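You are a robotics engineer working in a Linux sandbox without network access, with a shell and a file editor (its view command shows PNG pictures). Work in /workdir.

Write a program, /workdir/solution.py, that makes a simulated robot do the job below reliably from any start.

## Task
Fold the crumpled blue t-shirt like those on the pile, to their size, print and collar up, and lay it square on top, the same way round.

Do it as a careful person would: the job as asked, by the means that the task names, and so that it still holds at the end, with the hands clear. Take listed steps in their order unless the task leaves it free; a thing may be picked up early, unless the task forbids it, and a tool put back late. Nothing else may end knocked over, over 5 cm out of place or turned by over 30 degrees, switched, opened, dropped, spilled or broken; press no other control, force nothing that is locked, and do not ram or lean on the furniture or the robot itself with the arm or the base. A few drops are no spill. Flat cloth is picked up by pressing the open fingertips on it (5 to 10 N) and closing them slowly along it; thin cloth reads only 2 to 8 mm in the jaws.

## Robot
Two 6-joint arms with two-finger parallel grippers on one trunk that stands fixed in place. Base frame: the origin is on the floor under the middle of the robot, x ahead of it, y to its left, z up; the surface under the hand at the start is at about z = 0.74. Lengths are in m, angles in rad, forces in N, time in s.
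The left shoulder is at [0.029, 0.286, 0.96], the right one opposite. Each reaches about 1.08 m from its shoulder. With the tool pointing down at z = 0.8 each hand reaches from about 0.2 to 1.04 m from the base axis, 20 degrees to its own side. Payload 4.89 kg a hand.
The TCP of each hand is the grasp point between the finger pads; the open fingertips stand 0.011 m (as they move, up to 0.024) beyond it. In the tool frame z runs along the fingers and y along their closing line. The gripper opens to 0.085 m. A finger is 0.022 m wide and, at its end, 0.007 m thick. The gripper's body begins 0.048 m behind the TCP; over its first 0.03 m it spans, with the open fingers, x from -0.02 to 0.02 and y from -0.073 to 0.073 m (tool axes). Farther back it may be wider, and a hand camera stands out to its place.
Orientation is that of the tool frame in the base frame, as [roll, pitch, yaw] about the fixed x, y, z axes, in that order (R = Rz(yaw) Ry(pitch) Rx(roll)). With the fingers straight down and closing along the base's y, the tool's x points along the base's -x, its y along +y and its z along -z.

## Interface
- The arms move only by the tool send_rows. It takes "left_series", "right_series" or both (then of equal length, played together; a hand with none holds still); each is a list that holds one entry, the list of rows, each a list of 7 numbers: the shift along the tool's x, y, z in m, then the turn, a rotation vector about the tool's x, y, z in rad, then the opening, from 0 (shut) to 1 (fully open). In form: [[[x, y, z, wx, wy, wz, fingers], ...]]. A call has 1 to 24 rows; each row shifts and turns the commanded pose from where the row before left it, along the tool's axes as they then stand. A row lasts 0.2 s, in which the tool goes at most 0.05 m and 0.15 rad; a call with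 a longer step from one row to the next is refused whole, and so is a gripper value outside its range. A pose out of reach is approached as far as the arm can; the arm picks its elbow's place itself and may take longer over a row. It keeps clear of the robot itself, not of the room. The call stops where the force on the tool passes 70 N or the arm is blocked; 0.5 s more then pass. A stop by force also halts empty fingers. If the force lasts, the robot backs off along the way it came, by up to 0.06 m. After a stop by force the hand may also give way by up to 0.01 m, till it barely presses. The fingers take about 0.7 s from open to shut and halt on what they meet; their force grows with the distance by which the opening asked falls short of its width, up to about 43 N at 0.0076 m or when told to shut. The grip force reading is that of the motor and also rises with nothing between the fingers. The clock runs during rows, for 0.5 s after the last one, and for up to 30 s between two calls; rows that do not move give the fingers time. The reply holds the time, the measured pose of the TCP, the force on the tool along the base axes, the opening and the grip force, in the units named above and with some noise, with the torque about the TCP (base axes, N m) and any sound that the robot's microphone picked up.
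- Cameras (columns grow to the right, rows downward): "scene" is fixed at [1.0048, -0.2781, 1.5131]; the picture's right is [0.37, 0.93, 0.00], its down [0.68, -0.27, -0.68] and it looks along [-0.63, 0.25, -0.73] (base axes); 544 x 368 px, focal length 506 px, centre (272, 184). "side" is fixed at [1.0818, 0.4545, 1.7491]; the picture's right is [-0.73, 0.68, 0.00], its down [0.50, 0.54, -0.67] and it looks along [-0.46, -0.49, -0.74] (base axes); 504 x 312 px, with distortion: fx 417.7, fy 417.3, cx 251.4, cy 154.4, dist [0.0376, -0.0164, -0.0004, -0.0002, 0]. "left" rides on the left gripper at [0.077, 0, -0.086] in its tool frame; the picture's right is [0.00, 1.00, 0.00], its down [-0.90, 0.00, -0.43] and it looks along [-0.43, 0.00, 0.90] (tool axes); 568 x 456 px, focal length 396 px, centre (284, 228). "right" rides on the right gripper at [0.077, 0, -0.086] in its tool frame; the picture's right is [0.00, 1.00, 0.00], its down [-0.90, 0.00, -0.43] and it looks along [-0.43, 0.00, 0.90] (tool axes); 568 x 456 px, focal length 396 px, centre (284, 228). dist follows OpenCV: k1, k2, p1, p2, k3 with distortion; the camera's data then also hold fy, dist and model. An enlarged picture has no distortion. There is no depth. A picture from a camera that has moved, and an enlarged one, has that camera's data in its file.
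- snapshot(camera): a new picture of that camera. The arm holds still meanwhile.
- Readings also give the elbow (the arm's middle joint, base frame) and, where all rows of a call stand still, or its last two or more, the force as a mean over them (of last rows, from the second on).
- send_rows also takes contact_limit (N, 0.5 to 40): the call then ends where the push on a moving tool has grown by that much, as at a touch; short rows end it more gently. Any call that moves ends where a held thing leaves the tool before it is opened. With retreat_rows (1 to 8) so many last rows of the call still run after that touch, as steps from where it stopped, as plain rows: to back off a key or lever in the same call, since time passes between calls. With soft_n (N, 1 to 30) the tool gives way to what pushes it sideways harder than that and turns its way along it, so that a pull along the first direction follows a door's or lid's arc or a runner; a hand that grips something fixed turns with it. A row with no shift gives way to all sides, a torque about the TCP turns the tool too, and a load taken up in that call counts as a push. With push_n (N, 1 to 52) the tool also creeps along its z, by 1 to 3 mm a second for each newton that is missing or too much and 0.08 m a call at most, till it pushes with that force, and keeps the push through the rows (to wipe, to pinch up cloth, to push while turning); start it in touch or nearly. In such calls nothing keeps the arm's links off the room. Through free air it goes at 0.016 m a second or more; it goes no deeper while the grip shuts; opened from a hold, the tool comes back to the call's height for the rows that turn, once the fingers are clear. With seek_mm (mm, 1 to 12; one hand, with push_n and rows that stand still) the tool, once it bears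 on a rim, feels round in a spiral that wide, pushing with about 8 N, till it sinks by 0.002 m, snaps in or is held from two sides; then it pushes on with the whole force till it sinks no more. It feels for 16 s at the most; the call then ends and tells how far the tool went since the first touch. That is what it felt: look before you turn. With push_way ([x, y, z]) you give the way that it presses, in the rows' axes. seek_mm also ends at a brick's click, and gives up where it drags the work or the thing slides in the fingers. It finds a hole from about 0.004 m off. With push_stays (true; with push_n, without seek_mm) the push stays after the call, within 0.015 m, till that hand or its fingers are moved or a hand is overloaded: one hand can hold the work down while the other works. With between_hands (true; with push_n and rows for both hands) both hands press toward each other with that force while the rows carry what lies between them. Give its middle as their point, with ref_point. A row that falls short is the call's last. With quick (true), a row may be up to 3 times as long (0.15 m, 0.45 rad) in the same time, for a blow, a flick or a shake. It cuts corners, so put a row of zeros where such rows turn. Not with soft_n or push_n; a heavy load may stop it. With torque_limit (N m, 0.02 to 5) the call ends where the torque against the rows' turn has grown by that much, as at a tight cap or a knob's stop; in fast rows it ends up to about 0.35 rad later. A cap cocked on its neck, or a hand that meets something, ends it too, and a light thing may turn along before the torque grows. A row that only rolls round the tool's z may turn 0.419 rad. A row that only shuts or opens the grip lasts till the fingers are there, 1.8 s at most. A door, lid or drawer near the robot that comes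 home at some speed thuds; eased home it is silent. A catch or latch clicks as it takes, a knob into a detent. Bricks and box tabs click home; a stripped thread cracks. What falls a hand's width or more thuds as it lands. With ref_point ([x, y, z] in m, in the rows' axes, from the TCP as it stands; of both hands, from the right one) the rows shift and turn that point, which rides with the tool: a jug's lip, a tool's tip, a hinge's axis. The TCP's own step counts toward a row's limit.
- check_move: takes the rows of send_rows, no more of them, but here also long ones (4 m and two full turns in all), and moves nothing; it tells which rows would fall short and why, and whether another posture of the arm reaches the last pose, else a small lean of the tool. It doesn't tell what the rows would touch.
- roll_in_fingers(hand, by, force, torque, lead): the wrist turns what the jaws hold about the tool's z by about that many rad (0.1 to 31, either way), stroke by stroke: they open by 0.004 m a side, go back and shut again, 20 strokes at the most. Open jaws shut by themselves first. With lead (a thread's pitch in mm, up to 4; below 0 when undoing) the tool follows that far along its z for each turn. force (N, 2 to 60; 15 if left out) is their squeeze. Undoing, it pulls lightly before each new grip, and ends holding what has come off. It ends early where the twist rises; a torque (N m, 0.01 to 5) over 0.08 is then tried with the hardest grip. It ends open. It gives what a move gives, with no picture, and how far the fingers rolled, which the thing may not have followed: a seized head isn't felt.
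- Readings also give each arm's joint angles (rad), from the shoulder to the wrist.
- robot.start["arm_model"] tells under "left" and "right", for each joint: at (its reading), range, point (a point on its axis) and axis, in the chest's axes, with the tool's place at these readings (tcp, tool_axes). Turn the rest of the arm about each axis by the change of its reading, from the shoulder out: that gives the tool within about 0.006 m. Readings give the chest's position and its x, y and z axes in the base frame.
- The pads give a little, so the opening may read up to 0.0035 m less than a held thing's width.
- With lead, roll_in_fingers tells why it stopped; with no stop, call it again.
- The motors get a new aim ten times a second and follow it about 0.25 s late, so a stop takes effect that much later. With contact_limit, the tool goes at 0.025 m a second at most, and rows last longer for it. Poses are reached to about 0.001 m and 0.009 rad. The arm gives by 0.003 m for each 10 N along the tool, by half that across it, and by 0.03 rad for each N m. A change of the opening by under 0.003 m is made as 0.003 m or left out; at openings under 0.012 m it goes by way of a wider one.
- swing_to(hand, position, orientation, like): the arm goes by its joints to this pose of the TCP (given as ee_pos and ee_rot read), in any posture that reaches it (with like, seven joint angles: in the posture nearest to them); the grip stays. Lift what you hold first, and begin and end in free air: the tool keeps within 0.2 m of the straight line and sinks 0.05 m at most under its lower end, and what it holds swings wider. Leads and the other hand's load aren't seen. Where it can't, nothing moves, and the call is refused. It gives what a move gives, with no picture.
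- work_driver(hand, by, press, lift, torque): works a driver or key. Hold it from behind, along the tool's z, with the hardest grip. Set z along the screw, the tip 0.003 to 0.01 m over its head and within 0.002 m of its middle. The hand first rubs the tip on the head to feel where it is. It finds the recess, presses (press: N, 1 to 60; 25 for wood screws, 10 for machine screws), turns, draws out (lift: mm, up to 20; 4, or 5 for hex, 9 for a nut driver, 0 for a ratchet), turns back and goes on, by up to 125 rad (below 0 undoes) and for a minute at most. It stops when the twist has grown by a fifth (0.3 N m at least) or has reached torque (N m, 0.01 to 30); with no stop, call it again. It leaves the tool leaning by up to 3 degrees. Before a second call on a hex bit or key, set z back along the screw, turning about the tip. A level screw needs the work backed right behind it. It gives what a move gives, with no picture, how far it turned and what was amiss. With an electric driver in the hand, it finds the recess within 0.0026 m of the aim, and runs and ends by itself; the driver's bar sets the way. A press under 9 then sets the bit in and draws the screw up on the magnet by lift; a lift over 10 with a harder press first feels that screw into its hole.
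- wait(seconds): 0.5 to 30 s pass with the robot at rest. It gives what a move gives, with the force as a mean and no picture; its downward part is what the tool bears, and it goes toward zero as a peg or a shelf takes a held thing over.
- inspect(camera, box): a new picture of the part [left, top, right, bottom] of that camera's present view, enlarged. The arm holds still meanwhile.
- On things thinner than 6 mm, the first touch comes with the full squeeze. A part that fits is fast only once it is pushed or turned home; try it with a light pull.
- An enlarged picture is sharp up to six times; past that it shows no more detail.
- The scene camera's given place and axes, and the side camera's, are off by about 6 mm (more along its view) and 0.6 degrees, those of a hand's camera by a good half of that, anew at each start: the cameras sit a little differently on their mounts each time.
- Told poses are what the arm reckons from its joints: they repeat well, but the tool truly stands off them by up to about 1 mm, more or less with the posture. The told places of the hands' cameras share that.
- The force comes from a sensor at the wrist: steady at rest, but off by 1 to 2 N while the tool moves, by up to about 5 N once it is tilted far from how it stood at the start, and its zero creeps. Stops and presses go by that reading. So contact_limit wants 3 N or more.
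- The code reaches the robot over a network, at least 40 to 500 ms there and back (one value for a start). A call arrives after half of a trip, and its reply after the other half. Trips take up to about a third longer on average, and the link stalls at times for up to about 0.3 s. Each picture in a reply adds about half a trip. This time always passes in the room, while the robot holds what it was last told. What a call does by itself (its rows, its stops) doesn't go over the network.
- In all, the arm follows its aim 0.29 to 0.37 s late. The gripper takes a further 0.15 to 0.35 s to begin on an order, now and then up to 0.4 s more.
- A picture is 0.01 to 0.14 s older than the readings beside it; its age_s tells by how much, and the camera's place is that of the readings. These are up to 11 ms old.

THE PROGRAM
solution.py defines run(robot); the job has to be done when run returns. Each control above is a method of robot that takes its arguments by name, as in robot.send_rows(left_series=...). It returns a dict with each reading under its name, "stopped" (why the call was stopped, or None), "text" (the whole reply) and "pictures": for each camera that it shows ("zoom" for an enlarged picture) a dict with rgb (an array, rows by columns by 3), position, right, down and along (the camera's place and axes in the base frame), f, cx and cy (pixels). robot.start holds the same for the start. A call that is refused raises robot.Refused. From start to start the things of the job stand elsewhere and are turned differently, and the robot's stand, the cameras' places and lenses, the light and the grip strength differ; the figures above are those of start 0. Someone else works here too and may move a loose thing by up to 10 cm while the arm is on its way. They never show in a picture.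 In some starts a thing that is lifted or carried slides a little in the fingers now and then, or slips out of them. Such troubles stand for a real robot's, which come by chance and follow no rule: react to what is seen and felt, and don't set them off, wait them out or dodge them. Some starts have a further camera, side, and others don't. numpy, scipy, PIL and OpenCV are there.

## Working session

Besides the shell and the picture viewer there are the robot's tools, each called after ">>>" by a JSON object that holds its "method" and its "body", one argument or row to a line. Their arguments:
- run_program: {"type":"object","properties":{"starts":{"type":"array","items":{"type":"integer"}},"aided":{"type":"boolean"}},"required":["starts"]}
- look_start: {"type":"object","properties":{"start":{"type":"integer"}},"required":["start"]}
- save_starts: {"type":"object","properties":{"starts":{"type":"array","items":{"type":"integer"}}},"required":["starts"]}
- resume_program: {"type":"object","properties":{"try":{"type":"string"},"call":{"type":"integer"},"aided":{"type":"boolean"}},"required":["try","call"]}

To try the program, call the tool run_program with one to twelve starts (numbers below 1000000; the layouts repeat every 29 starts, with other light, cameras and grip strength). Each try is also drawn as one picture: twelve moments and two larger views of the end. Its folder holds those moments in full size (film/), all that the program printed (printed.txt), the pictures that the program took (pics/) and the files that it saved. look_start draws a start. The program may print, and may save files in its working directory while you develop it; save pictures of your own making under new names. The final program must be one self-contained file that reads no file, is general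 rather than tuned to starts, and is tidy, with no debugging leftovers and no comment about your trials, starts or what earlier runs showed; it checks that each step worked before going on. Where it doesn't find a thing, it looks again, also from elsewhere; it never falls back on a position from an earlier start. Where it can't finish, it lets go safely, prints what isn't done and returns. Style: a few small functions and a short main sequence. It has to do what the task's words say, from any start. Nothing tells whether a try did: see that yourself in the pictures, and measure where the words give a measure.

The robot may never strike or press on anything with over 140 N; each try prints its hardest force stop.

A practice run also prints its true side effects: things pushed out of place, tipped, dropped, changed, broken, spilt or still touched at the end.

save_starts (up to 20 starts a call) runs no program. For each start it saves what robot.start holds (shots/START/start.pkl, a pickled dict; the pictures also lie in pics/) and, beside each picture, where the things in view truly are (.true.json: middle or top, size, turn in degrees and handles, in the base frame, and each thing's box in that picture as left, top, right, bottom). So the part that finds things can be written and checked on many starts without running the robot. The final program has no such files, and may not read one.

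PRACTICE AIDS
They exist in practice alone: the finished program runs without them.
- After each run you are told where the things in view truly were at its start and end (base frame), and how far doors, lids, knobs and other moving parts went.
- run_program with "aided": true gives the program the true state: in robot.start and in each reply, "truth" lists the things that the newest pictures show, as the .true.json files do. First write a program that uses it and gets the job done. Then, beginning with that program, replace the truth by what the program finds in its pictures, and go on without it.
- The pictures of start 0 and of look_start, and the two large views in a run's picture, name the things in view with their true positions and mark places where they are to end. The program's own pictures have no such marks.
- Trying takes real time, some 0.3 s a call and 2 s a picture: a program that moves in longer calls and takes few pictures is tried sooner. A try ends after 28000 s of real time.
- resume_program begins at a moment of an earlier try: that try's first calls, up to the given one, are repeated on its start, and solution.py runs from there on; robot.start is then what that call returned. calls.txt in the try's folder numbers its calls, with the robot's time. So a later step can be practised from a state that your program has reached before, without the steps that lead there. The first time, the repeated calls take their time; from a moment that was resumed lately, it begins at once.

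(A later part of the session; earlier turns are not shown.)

View /workdir/view/a.png

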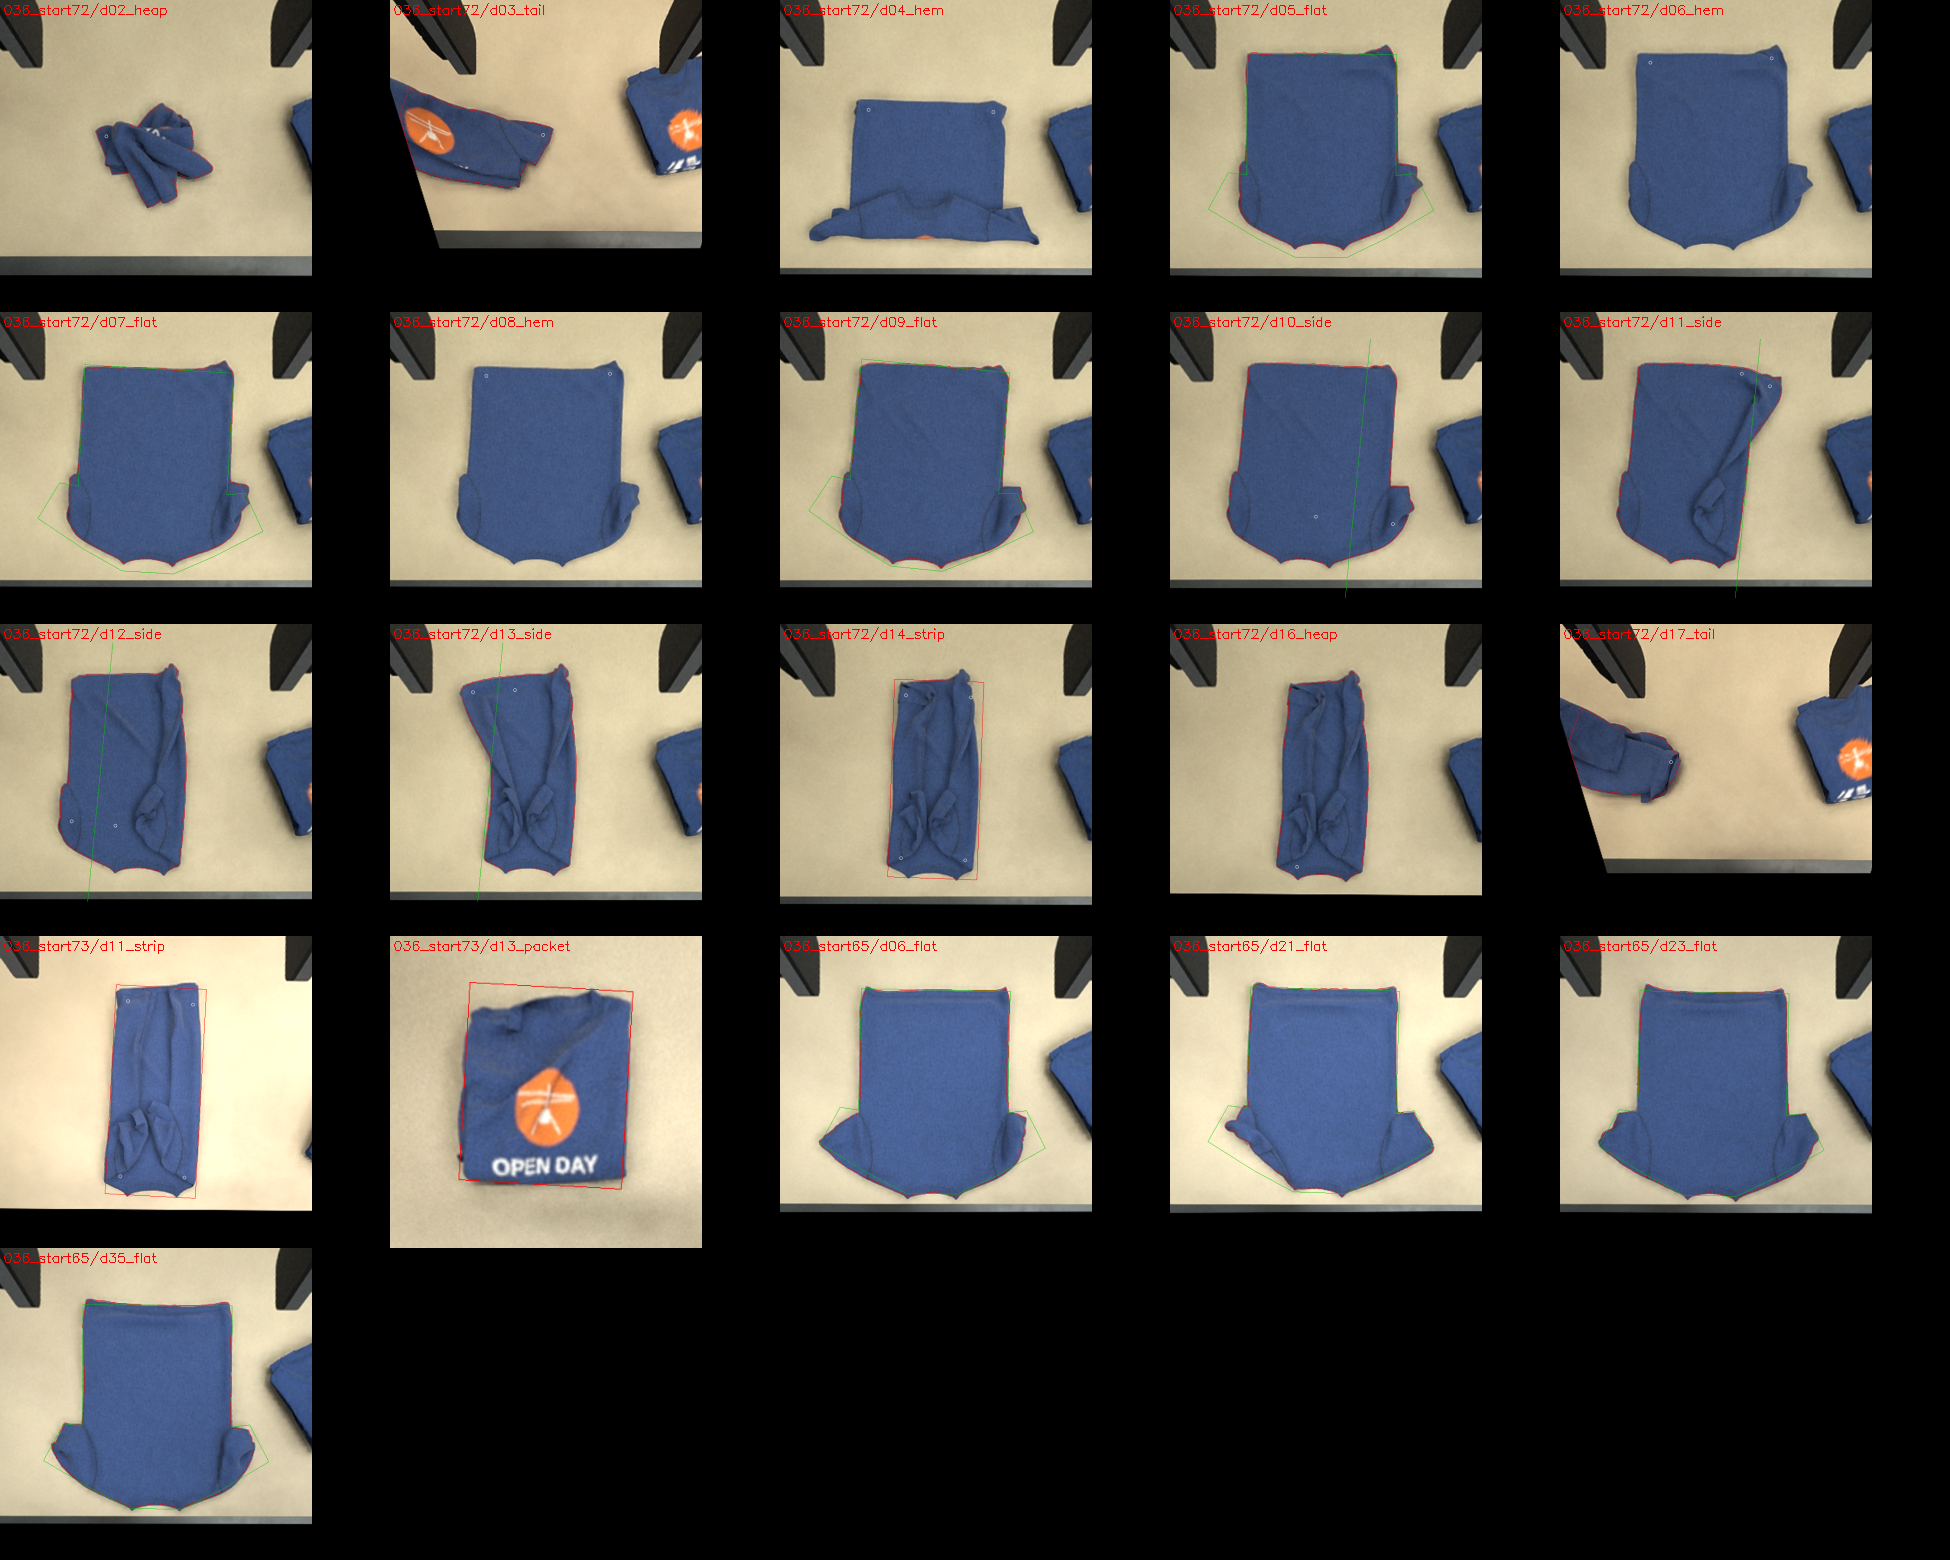

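```bash
cd /workdir && wc -l src/main.py && sed -n 1,420p src/main.py
```

```text
928 src/main.py
"""Fold the crumpled t-shirt like those on the pile and lay it on top of them."""
from collections import namedtuple
from contextlib import suppress

import cv2
import numpy as np
from scipy.spatial.transform import Rotation

HANDS = ("left", "right")
OTHER = {"left": "right", "right": "left"}
SIDE = {"left": 1, "right": -1}
TABLE = 0.74
OPEN = 0.085    # the fingers' widest gap
BITE = 0.028    # so much of a cloth's edge goes between the fingers
TIP = 0.024     # from the TCP to the shut fingertips
REACH = 1.04    # from a shoulder, for a hand that carries the folded shirt
ATTEMPTS = 10
CELL = 0.002    # of the maps seen from above
GRID = np.stack(np.meshgrid(np.arange(0.1, 1.4, CELL), np.arange(-1.1, 1.1, CELL), indexing="ij"), -1)

# Half the outline of a flat t-shirt about its middle: toward the hem, toward the side.
HALF_SHIRT = np.array([(-0.24, 0.06), (-0.195, 0.15), (-0.13, 0.26), (-0.045, 0.215),
                       (-0.05, 0.172), (0.09, 0.172), (0.23, 0.172)])
SHIRT = np.vstack([HALF_SHIRT, HALF_SHIRT[::-1] * (1, -1)])

Aim = namedtuple("Aim", "xy z yaw gap tilt", defaults=(None, None, 0))
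Pick = namedtuple("Pick", "xy out")    # a spot to pinch, and the way from it to the cloth's edge
View = namedtuple("View", "cloth logo table")
Packet = namedtuple("Packet", "frame length width top logo")
Desk = namedtuple("Desk", "top pile site")


class Setback(Exception):
    """A step did not work."""


class Missed(Setback):
    """The fingers shut on nothing."""


class Short(Setback):
    """A hand did not get to its aim."""


class Stopped(Setback):
    """The robot ended a move early."""


def require(condition, trouble, kind=Setback):
    if not condition:
        raise kind(trouble)


def norm(vector):
    return np.linalg.norm(vector, axis=-1)


class Frame:
    """An origin on the table with an axis u, and v to the left of it."""

    def __init__(self, origin, axis):
        self.origin, self.u = np.asarray(origin, float), axis / norm(axis)
        self.v = np.array([-self.u[1], self.u[0]])
        self.yaw = np.arctan2(self.u[1], self.u[0])

    def at(self, along, across):
        return self.origin + np.multiply.outer(along, self.u) + np.multiply.outer(across, self.v)

    def local(self, points):
        return (points - self.origin) @ self.u, (points - self.origin) @ self.v


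# ---------------------------------------------------------------- moving

class Arms:
    """Moves the fingertips of both hands; a tool points down and leans outward only to reach."""

    def __init__(self, robot):
        self.robot, self.state = robot, robot.start
        chest = np.array(robot.start["chest position"])
        self.shoulder = {h: chest + robot.start["arm_model"][h]["point"][0] for h in HANDS}
        self.gap = {h: OPEN for h in HANDS}
        self.aim_error = {h: np.zeros(2) for h in HANDS}    # of the hand's camera: ahead, to the left
        self.bounds = -0.4, 0.4    # of y for an idle hand; walls may stand close beyond the table's ends

    def reach(self, hand, xy):
        return norm(xy - self.shoulder[hand][:2])

    def pose(self, hand):
        return np.array(self.state[hand + "_ee_pos"]), Rotation.from_euler("xyz", self.state[hand + "_ee_rot"])

    def place(self, hand):
        """Where the fingertips are."""
        position, turn = self.pose(hand)
        fingers = turn.apply([0, 0, 1])
        tip = position + TIP * fingers - [0, 0, 0.011 * norm(fingers[:2])]
        _, _, z, w = (turn * Rotation.from_rotvec([0, np.pi, 0])).as_quat()
        return Aim(tip[:2], tip[2], 2 * np.arctan(z / w), self.gap[hand])

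    def holds(self, hand):
        return self.gap[hand] == 0 and self.state[hand + "_finger_gap"] > 0.001

    def tool_pose(self, hand, xy, z, yaw, tilt):
        """The pose that puts the fingertips there, with the least lean that the arm needs for it."""
        out = (xy - self.shoulder[hand][:2]) / self.reach(hand, xy)
        lean = np.linspace(0, 1.1, 221)
        wrist_out = np.sqrt(max(self.reach(hand, xy) ** 2 - 0.127 ** 2, 0)) - 0.267 * np.sin(lean) - 0.1 * np.cos(lean)
        wrist_z = z + 0.267 * np.cos(lean) - 0.1 * np.sin(lean)
        wrist = np.hypot(wrist_out, wrist_z - self.shoulder[hand][2])
        lean = lean[np.argmin(np.maximum(wrist, 0.8) + (wrist_z < TABLE + 0.135))]
        turn = Rotation.from_rotvec([lean * out[1], -lean * out[0], 0]) * Rotation.from_euler("xyz", [tilt, np.pi, yaw])
        return np.array([*xy, z + 0.011 * np.sin(lean)]) - turn.apply([0, 0, TIP]), turn

    def path(self, hands, stops, speed):
        """Poses and gaps of the hands, about a row apart, on straight lines through the stops."""
        here = {h: np.hstack(self.place(h)) for h in hands}
        path = [{h: (*self.pose(h), self.gap[h]) for h in hands}]
        for stop in stops:
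            there = dict(here)
            for h, (xy, z, yaw, gap, tilt) in stop.items():
                out = xy - self.shoulder[h][:2]
                there[h] = np.array([*xy, z, np.arctan2(out[1], out[0]) if yaw is None else yaw,
                                     here[h][4] if gap is None else gap, tilt])
            count = max(max(norm(there[h][:3] - here[h][:3]) / (0.2 * speed), abs(there[h][3] - here[h][3]) / 0.13)
                        for h in hands)
            for share in np.linspace(0, 1, int(count) + 2)[1:]:
                between = {h: here[h] + share * (there[h] - here[h]) for h in hands}
                path.append({h: (*self.tool_pose(h, p[:2], p[2], p[3], p[5]), p[4]) for h, p in between.items()})
            here = there
        return path

    def move(self, *stops, speed=0.22, rest=0):
        """Goes through the stops (hand: Aim), then stands still for so many rows."""
        hands = [h for h in HANDS if any(h in stop for stop in stops)]
        path = self.path(hands, stops, speed)
        rows = [row for a, b in zip(path, path[1:] + path[-1:] * rest) for row in rows_between(a, b)]
        rows += rows[-1:] * (rest - 1)
        for first in range(0, len(rows), 24):
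            part = rows[first:first + 24]
            self.send({h: [row[h][0] for row in part] for h in hands})
            for h in hands:
                require(norm(self.pose(h)[0] - part[-1][h][1]) < 0.025, f"the {h} hand fell short", Short)

    def grip(self, hands, gap, rest=0, **options):
        self.send({h: [[0] * 6 + [self.gap[h] / OPEN]] * rest + [[0] * 6 + [gap / OPEN]] for h in hands}, **options)

    def send(self, rows, **options):
        try:
            self.state = self.robot.send_rows(**{h + "_series": [r] for h, r in rows.items()}, **options)
        except self.robot.Refused as refusal:
            raise Setback(str(refusal))
        self.gap.update({h: r[-1][6] * OPEN for h, r in rows.items()})
        require(not self.state["stopped"], self.state["stopped"], Stopped)

    def parked(self, hand, y=0.0):
        """The aim for an idle hand, out of the way of one that works at that y."""
        y = SIDE[hand] * np.clip(SIDE[hand] * y + 0.58, 0.35, 0.85)
        return Aim(np.array([0.45, np.clip(y, *self.bounds)]), 1.05)

    def travel(self, first, *stops):
        """As move, but an idle hand makes way, and low hands first go straight up."""
        first = {**{OTHER[h]: self.parked(OTHER[h], aim.xy[1]) for h, aim in first.items() if self.gap[OTHER[h]]}, **first}
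        low = {h: self.place(h) for h in first if self.place(h).z < TABLE + 0.09}
        rise = [{h: p._replace(z=p.z + 0.06) for h, p in low.items()}] if low else []
        self.move(*rise, first, *stops)


def rows_between(start, end):
    """Rows (hand: the row and the position it leads to) that keep within a row's limits."""
    shift = {h: end[h][0] - start[h][0] for h in start}
    turn = {h: (start[h][1].inv() * end[h][1]).as_rotvec() for h in start}
    count = 1 + int(max(max(norm(shift[h]) / 0.0495, norm(turn[h]) / 0.148) for h in start))
    for i in range(count):
        row = {}
        for h, (position, rotation, _) in start.items():
            axes = rotation * Rotation.from_rotvec(turn[h] * i / count)
            numbers = [*axes.inv().apply(shift[h] / count), *turn[h] / count, np.clip(end[h][2] / OPEN, 0, 1)]
            row[h] = [float(n) for n in numbers], position + shift[h] * (i + 1) / count
        yield row


# ---------------------------------------------------------------- seeing

def see(picture, height=TABLE + 0.004):
    """Maps of what the picture shows, taken to lie at that height. Colours count against the table's."""
    rgb = cv2.GaussianBlur(picture["rgb"].astype(np.float32), (0, 0), 0.8) + 4
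    warmth = np.log(rgb[..., 0] / rgb[..., 2])
    warmth -= np.percentile(warmth[(rgb.max(2) > 40) & (warmth < 0.75)], 85)
    light = rgb[..., 2] / np.median(rgb[..., 2][abs(warmth) < 0.05])
    ray = np.dstack([GRID, np.full(GRID.shape[:2], height)]) - picture["position"]
    depth = np.maximum(ray @ picture["along"], 1e-3)
    column = (picture["cx"] + picture["f"] * (ray @ picture["right"]) / depth).astype(np.float32)
    row = (picture["cy"] + picture["f"] * (ray @ picture["down"]) / depth).astype(np.float32)
    warmth, light = (cv2.remap(image, column, row, cv2.INTER_LINEAR) for image in (warmth, light))
    DEV['ortho'] = cv2.remap(picture["rgb"], column, row, cv2.INTER_LINEAR)  #dev
    blue = morph((warmth < -0.55) & (light > 0.2), cv2.MORPH_OPEN, 0.002)
    white = (warmth < -0.2) & (light > 0.85) & morph(blue, cv2.MORPH_DILATE, 0.016)
    logo = morph((warmth > 0.4) & (light > 0.1), cv2.MORPH_CLOSE, 0.012)
    table = morph((abs(warmth) < 0.11) & (light > 0.4), cv2.MORPH_OPEN, 0.02)
    return View(morph(blue | white | logo, cv2.MORPH_CLOSE, 0.004), logo, table)


def morph(mask, operation, radius):
    size = 2 * round(radius / CELL) + 1
    return cv2.morphologyEx(mask.astype(np.uint8), operation, cv2.getStructuringElement(cv2.MORPH_ELLIPSE, (size, size))) > 0


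def outlines(mask):
    """The outlines of a map's patches, largest first."""
    found, _ = cv2.findContours(mask.astype(np.uint8), cv2.RETR_EXTERNAL, cv2.CHAIN_APPROX_NONE)
    return sorted((GRID[c[:, 0, 1], c[:, 0, 0]] for c in found), key=area, reverse=True)


def area(outline):
    return cv2.contourArea(outline.astype(np.float32))


def cells(points):
    return np.round((points - GRID[0, 0]) / CELL).astype(np.int32)


def lookup(grid, points):
    index = cells(points).clip(0, np.array(grid.shape) - 1)
    return grid[index[..., 0], index[..., 1]]


def filled(outline):
    return cv2.fillPoly(np.zeros(GRID.shape[:2], np.uint8), [cells(outline)[:, ::-1]], 1) > 0


def box(points, toward):
    """The least rectangle round the points: its frame, with u as near that direction as may be, length and width."""
    middle, _, angle = cv2.minAreaRect(points.astype(np.float32))
    angles = np.radians(angle + 90 * np.arange(4))
    axes = np.column_stack([np.cos(angles), np.sin(angles)])
    frame = Frame(middle, axes[np.argmax(axes @ toward)])
    return frame, *np.ptp(frame.local(points), axis=1)


def covered(pile, margin):
    along, across = pile.frame.local(GRID)
    return (abs(along) < pile.length / 2 + margin) & (abs(across) < pile.width / 2 + margin)


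def find_packets(view, top):
    """Folded shirts in view. The logo lies nearer the fold than the collar, so u points to the collar."""
    patches = outlines(morph(filled_all(view.cloth), cv2.MORPH_OPEN, 0.04))
    for logo in outlines(view.logo):
        middle, radius = cv2.minEnclosingCircle(logo.astype(np.float32))
        if radius < 0.03 or area(logo) < 0.65 * np.pi * radius ** 2:
            continue
        middle = GRID[filled(logo)].mean(0)
        for patch in patches:
            frame, length, width = box(patch, GRID[filled(patch)].mean(0) - middle)
            if lookup(filled(patch), middle) and max(length, width) < 0.33 and area(patch) > 0.75 * length * width:
                along, across = frame.local(GRID[view.cloth & morph(filled(patch), cv2.MORPH_DILATE, 0.02)])
                along = along[abs(across) < width / 3]
                yield Packet(Frame(frame.at((along.min() + along.max()) / 2, 0), frame.u), np.ptp(along), width, top, middle)


def filled_all(mask):
    return np.any([filled(outline) for outline in outlines(mask)[:4]] + [mask], axis=0)


def picture_of(arms, hand, xy, z=1.27, yaw=0.0):
    """A picture of that spot from above, or from as near as the arm gets."""
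    aim = Aim(xy, z, yaw, OPEN)
    for _ in range(12):
        position, turn = arms.tool_pose(hand, aim.xy, z, yaw, 0)
        eye, look = position + turn.apply([0.077, 0, -0.086]), turn.apply([-0.36, 0, 1])
        aim = aim._replace(xy=aim.xy + 0.25 * (xy - eye[:2] - look[:2] * (TABLE - eye[2]) / look[2]))
    with suppress(Short):
        arms.travel({hand: aim})
    picture = arms.robot.snapshot(camera=hand)["pictures"][hand]
    error = Rotation.from_rotvec([0, 0, yaw]).apply([*arms.aim_error[hand], 0])
    return {**picture, "position": picture["position"] - error}


def nearer(arms, xy):
    return min(HANDS, key=lambda hand: arms.reach(hand, xy))


def measure_pile(arms, pile):
    """Two pictures from above give the pile's height, then its outline at that height."""
    hand = nearer(arms, pile.frame.origin)
    pictures, logos = [], []
    for across in (0.06, -0.06):
        pictures.append(picture_of(arms, hand, pile.frame.at(0, across), 1.12, pile.frame.yaw))
        found = packet_near(pictures[-1], pile)
        logos.append(found.logo)
    slopes = [(p["position"][:2] - logo) / (p["position"][2] - pile.top) for p, logo in zip(pictures, logos)]
    parallax = slopes[0] - slopes[1]
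    pile = pile._replace(top=pile.top + (logos[1] - logos[0]) @ parallax / (parallax @ parallax))
    a, b = (packet_near(picture, pile) for picture in pictures)
    pile = Packet(Frame((a.frame.origin + b.frame.origin) / 2, a.frame.u + b.frame.u),
                  (a.length + b.length) / 2, (a.width + b.width) / 2, pile.top, (a.logo + b.logo) / 2)
    note('pile', pile.frame.origin, np.degrees(pile.frame.yaw), pile.length, pile.width, pile.top, pile.frame.local(pile.logo))  #dev
    show('pile', pile.frame.origin, [corners_of(*pile[:3])], half=0.2)  #dev
    return pile


def packet_near(picture, pile):
    found = [p for p in find_packets(see(picture, pile.top), pile.top) if norm(p.frame.origin - pile.frame.origin) < 0.16]
    require(found, "the pile is not where it was")
    return found[0]


def survey(arms, known):
    """Finds the table, the pile and the loose shirt; a shirt that is nowhere else lies on the known pile."""
    table = cloth = np.zeros(GRID.shape[:2], bool)
    packets = [known.pile] if known else []
    for x, y in ((0.42, 0.3), (0.3, 0.25), (0.55, 0.2), (0.45, 0.38)):
        arms.travel({h: Aim(np.array([x, SIDE[h] * y]), 1.34, 0.0, OPEN) for h in HANDS})
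        for hand in HANDS:
            picture = arms.robot.snapshot(camera=hand)["pictures"][hand]
            view = see(picture)
            for patch in outlines(view.table)[:1]:
                table = table | filled(patch)
            cloth = cloth | view.cloth
            packets += find_packets(see(picture, TABLE + 0.04), TABLE + 0.04)
        if packets and table.any():
            top = filled(cv2.convexHull(GRID[table].astype(np.float32))[:, 0])
            arms.bounds = GRID[top][:, 1].min(), GRID[top][:, 1].max()
            pile = known.pile if known else max(packets, key=lambda p: min(p.length, p.width))
            loose = outlines(cloth & top & ~covered(pile, 0.05))
            if loose and area(loose[0]) > 0.015:
                with suppress(Setback):
                    pile = measure_pile(arms, pile)
                return Desk(top, pile, plan_site(arms, top, pile)), loose[0].mean(0)
    require(known, "the shirt and the pile were not both found")
    return known, None


def room(free, spots, shape):
    """How clear of the bounds of the free map a shape's points stay at each of those spots."""
    clearance = cv2.distanceTransform(np.pad(free, 1).astype(np.uint8), cv2.DIST_L2, 5)[1:-1, 1:-1] * CELL
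    return lookup(clearance, spots[:, None] + shape).min(1)


def plan_site(arms, top, pile):
    """Where the flat shirt lies clear of the pile and the table's edge, with little stretch of the arms."""
    edges = Frame((0, 0), box(GRID[top], np.array([1, 0]))[0].u)
    spots = GRID[230:-150:5, 150:-150:5].reshape(-1, 2)
    shirt = edges.at(*np.vstack([SHIRT, SHIRT / 2, SHIRT * (1, 0), SHIRT * (-0.9, 0.9), (-0.26, 0.08), (-0.26, -0.08)]).T)
    clear = room(top & ~covered(pile, 0.02), spots, shirt)
    strain = np.max([arms.reach(h, spots + edges.at(0.22, SIDE[h] * 0.06)) for h in HANDS], 0)
    cramp = np.maximum(0.37 - np.min([arms.reach(h, spots + edges.at(-0.245, SIDE[h] * 0.075)) for h in HANDS], 0), 0)
    best = np.argmin(strain + 3 * np.maximum(strain - 0.92, 0) + 9 * cramp - 2 * np.minimum(clear, 0.06) + 9 * (clear < 0.02))
    require(clear[best] >= 0.02, "there is no room to spread the shirt")
    note('site', spots[best], np.degrees(edges.yaw), strain[best], clear[best])  #dev
    return Frame(spots[best], edges.u)


def find_shirt(arms, desk, xy=None, turn=0):
    """The outline of the shirt near that spot, and whether its print shows."""
    xy = desk.site.origin if xy is None else xy
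    for _ in range(3):
        view = see(picture_of(arms, nearer(arms, xy), xy, yaw=desk.site.yaw + turn))
        patches = outlines(view.cloth & desk.top & ~covered(desk.pile, 0.012))
        require(patches and area(patches[0]) > 0.01, "the shirt is not in view")
        middle = (patches[0].min(0) + patches[0].max(0)) / 2
        if norm(middle - xy) < 0.15:
            break
        xy = middle
    return patches[0], (view.logo & filled(patches[0])).sum() * CELL ** 2 > 0.0042


def calibrate(arms, desk):
    """The flat shirt seems to shift as the camera turns; that tells how far off the camera's aim is."""
    hand = nearer(arms, desk.site.origin)
    turn = -SIDE[hand]
    turned, straight = (complex(*GRID[filled(find_shirt(arms, desk, turn=t)[0])].mean(0)) for t in (turn, 0))
    error = (turned - straight) / (np.exp(1j * turn) - 1) / np.exp(1j * desk.site.yaw)
    note('aim', error.real, error.imag)  #dev
    if abs(error) < 0.02:
        arms.aim_error[hand] += (error.real, error.imag)


def corner(outline, direction, bite=0.025):
    """The pick that far inside the outline's farthest point in that direction."""
    tip = outline[np.argmax(outline @ direction)]
    out = tip - GRID[filled(outline) & (norm(GRID - tip) < 0.05)].mean(0)
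    return Pick(tip - bite * out / norm(out), out / norm(out))


def rim(outline, xy, out, bite=BITE):
    """The pick that far inside the place where a line from that spot leaves the outline."""
    along, across = Frame(xy, out).local(outline)
    require(np.any(abs(across) < 0.006), "the shirt's edge is not where it should be")
    return Pick(xy + (along[abs(across) < 0.006].max() - bite) * out, out)


def hem_corner(outline, frame, hand):
    """The pick at the hem's corner on that hand's side, with the shirt's side edge between the fingers."""
    tip = Frame(*corner(outline, frame.u + 0.8 * SIDE[hand] * frame.v, 0))
    end, out = (tip.u - SIDE[hand] * tip.v) / np.sqrt(2), (tip.u + SIDE[hand] * tip.v) / np.sqrt(2)
    return rim(outline, tip.origin - 0.018 * end, out)


def sleeve_end(outline, frame, hand):
    return rim(outline, frame.at(-0.12, 0), SIDE[hand] * frame.v)


# ---------------------------------------------------------------- handling cloth

def shutting_along(way, near):
    """The yaw, nearest the given one, at which the fingers shut along that way."""
    return near + (np.arctan2(way[1], way[0]) - near) % np.pi - np.pi / 2


def straddle(arms, desk, hand, pick, gap):
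    """The aim with one fingertip over the pick, and the other that far out from it, over free table."""
    xy, out = pick
    arm = Frame(xy, xy - arms.shoulder[hand][:2])
    if arms.reach(hand, xy) > 0.9:
        out = arm.v * np.sign(arm.v @ out)
    free = morph(desk.top, cv2.MORPH_ERODE, 0.01) & ~covered(desk.pile, 0.018)
    for turn in (0, 0.5, -0.5, 1, -1):
        way = Frame((0, 0), out).at(np.cos(turn), np.sin(turn))
        if lookup(free, np.array([xy, xy + gap * way])).all():
```

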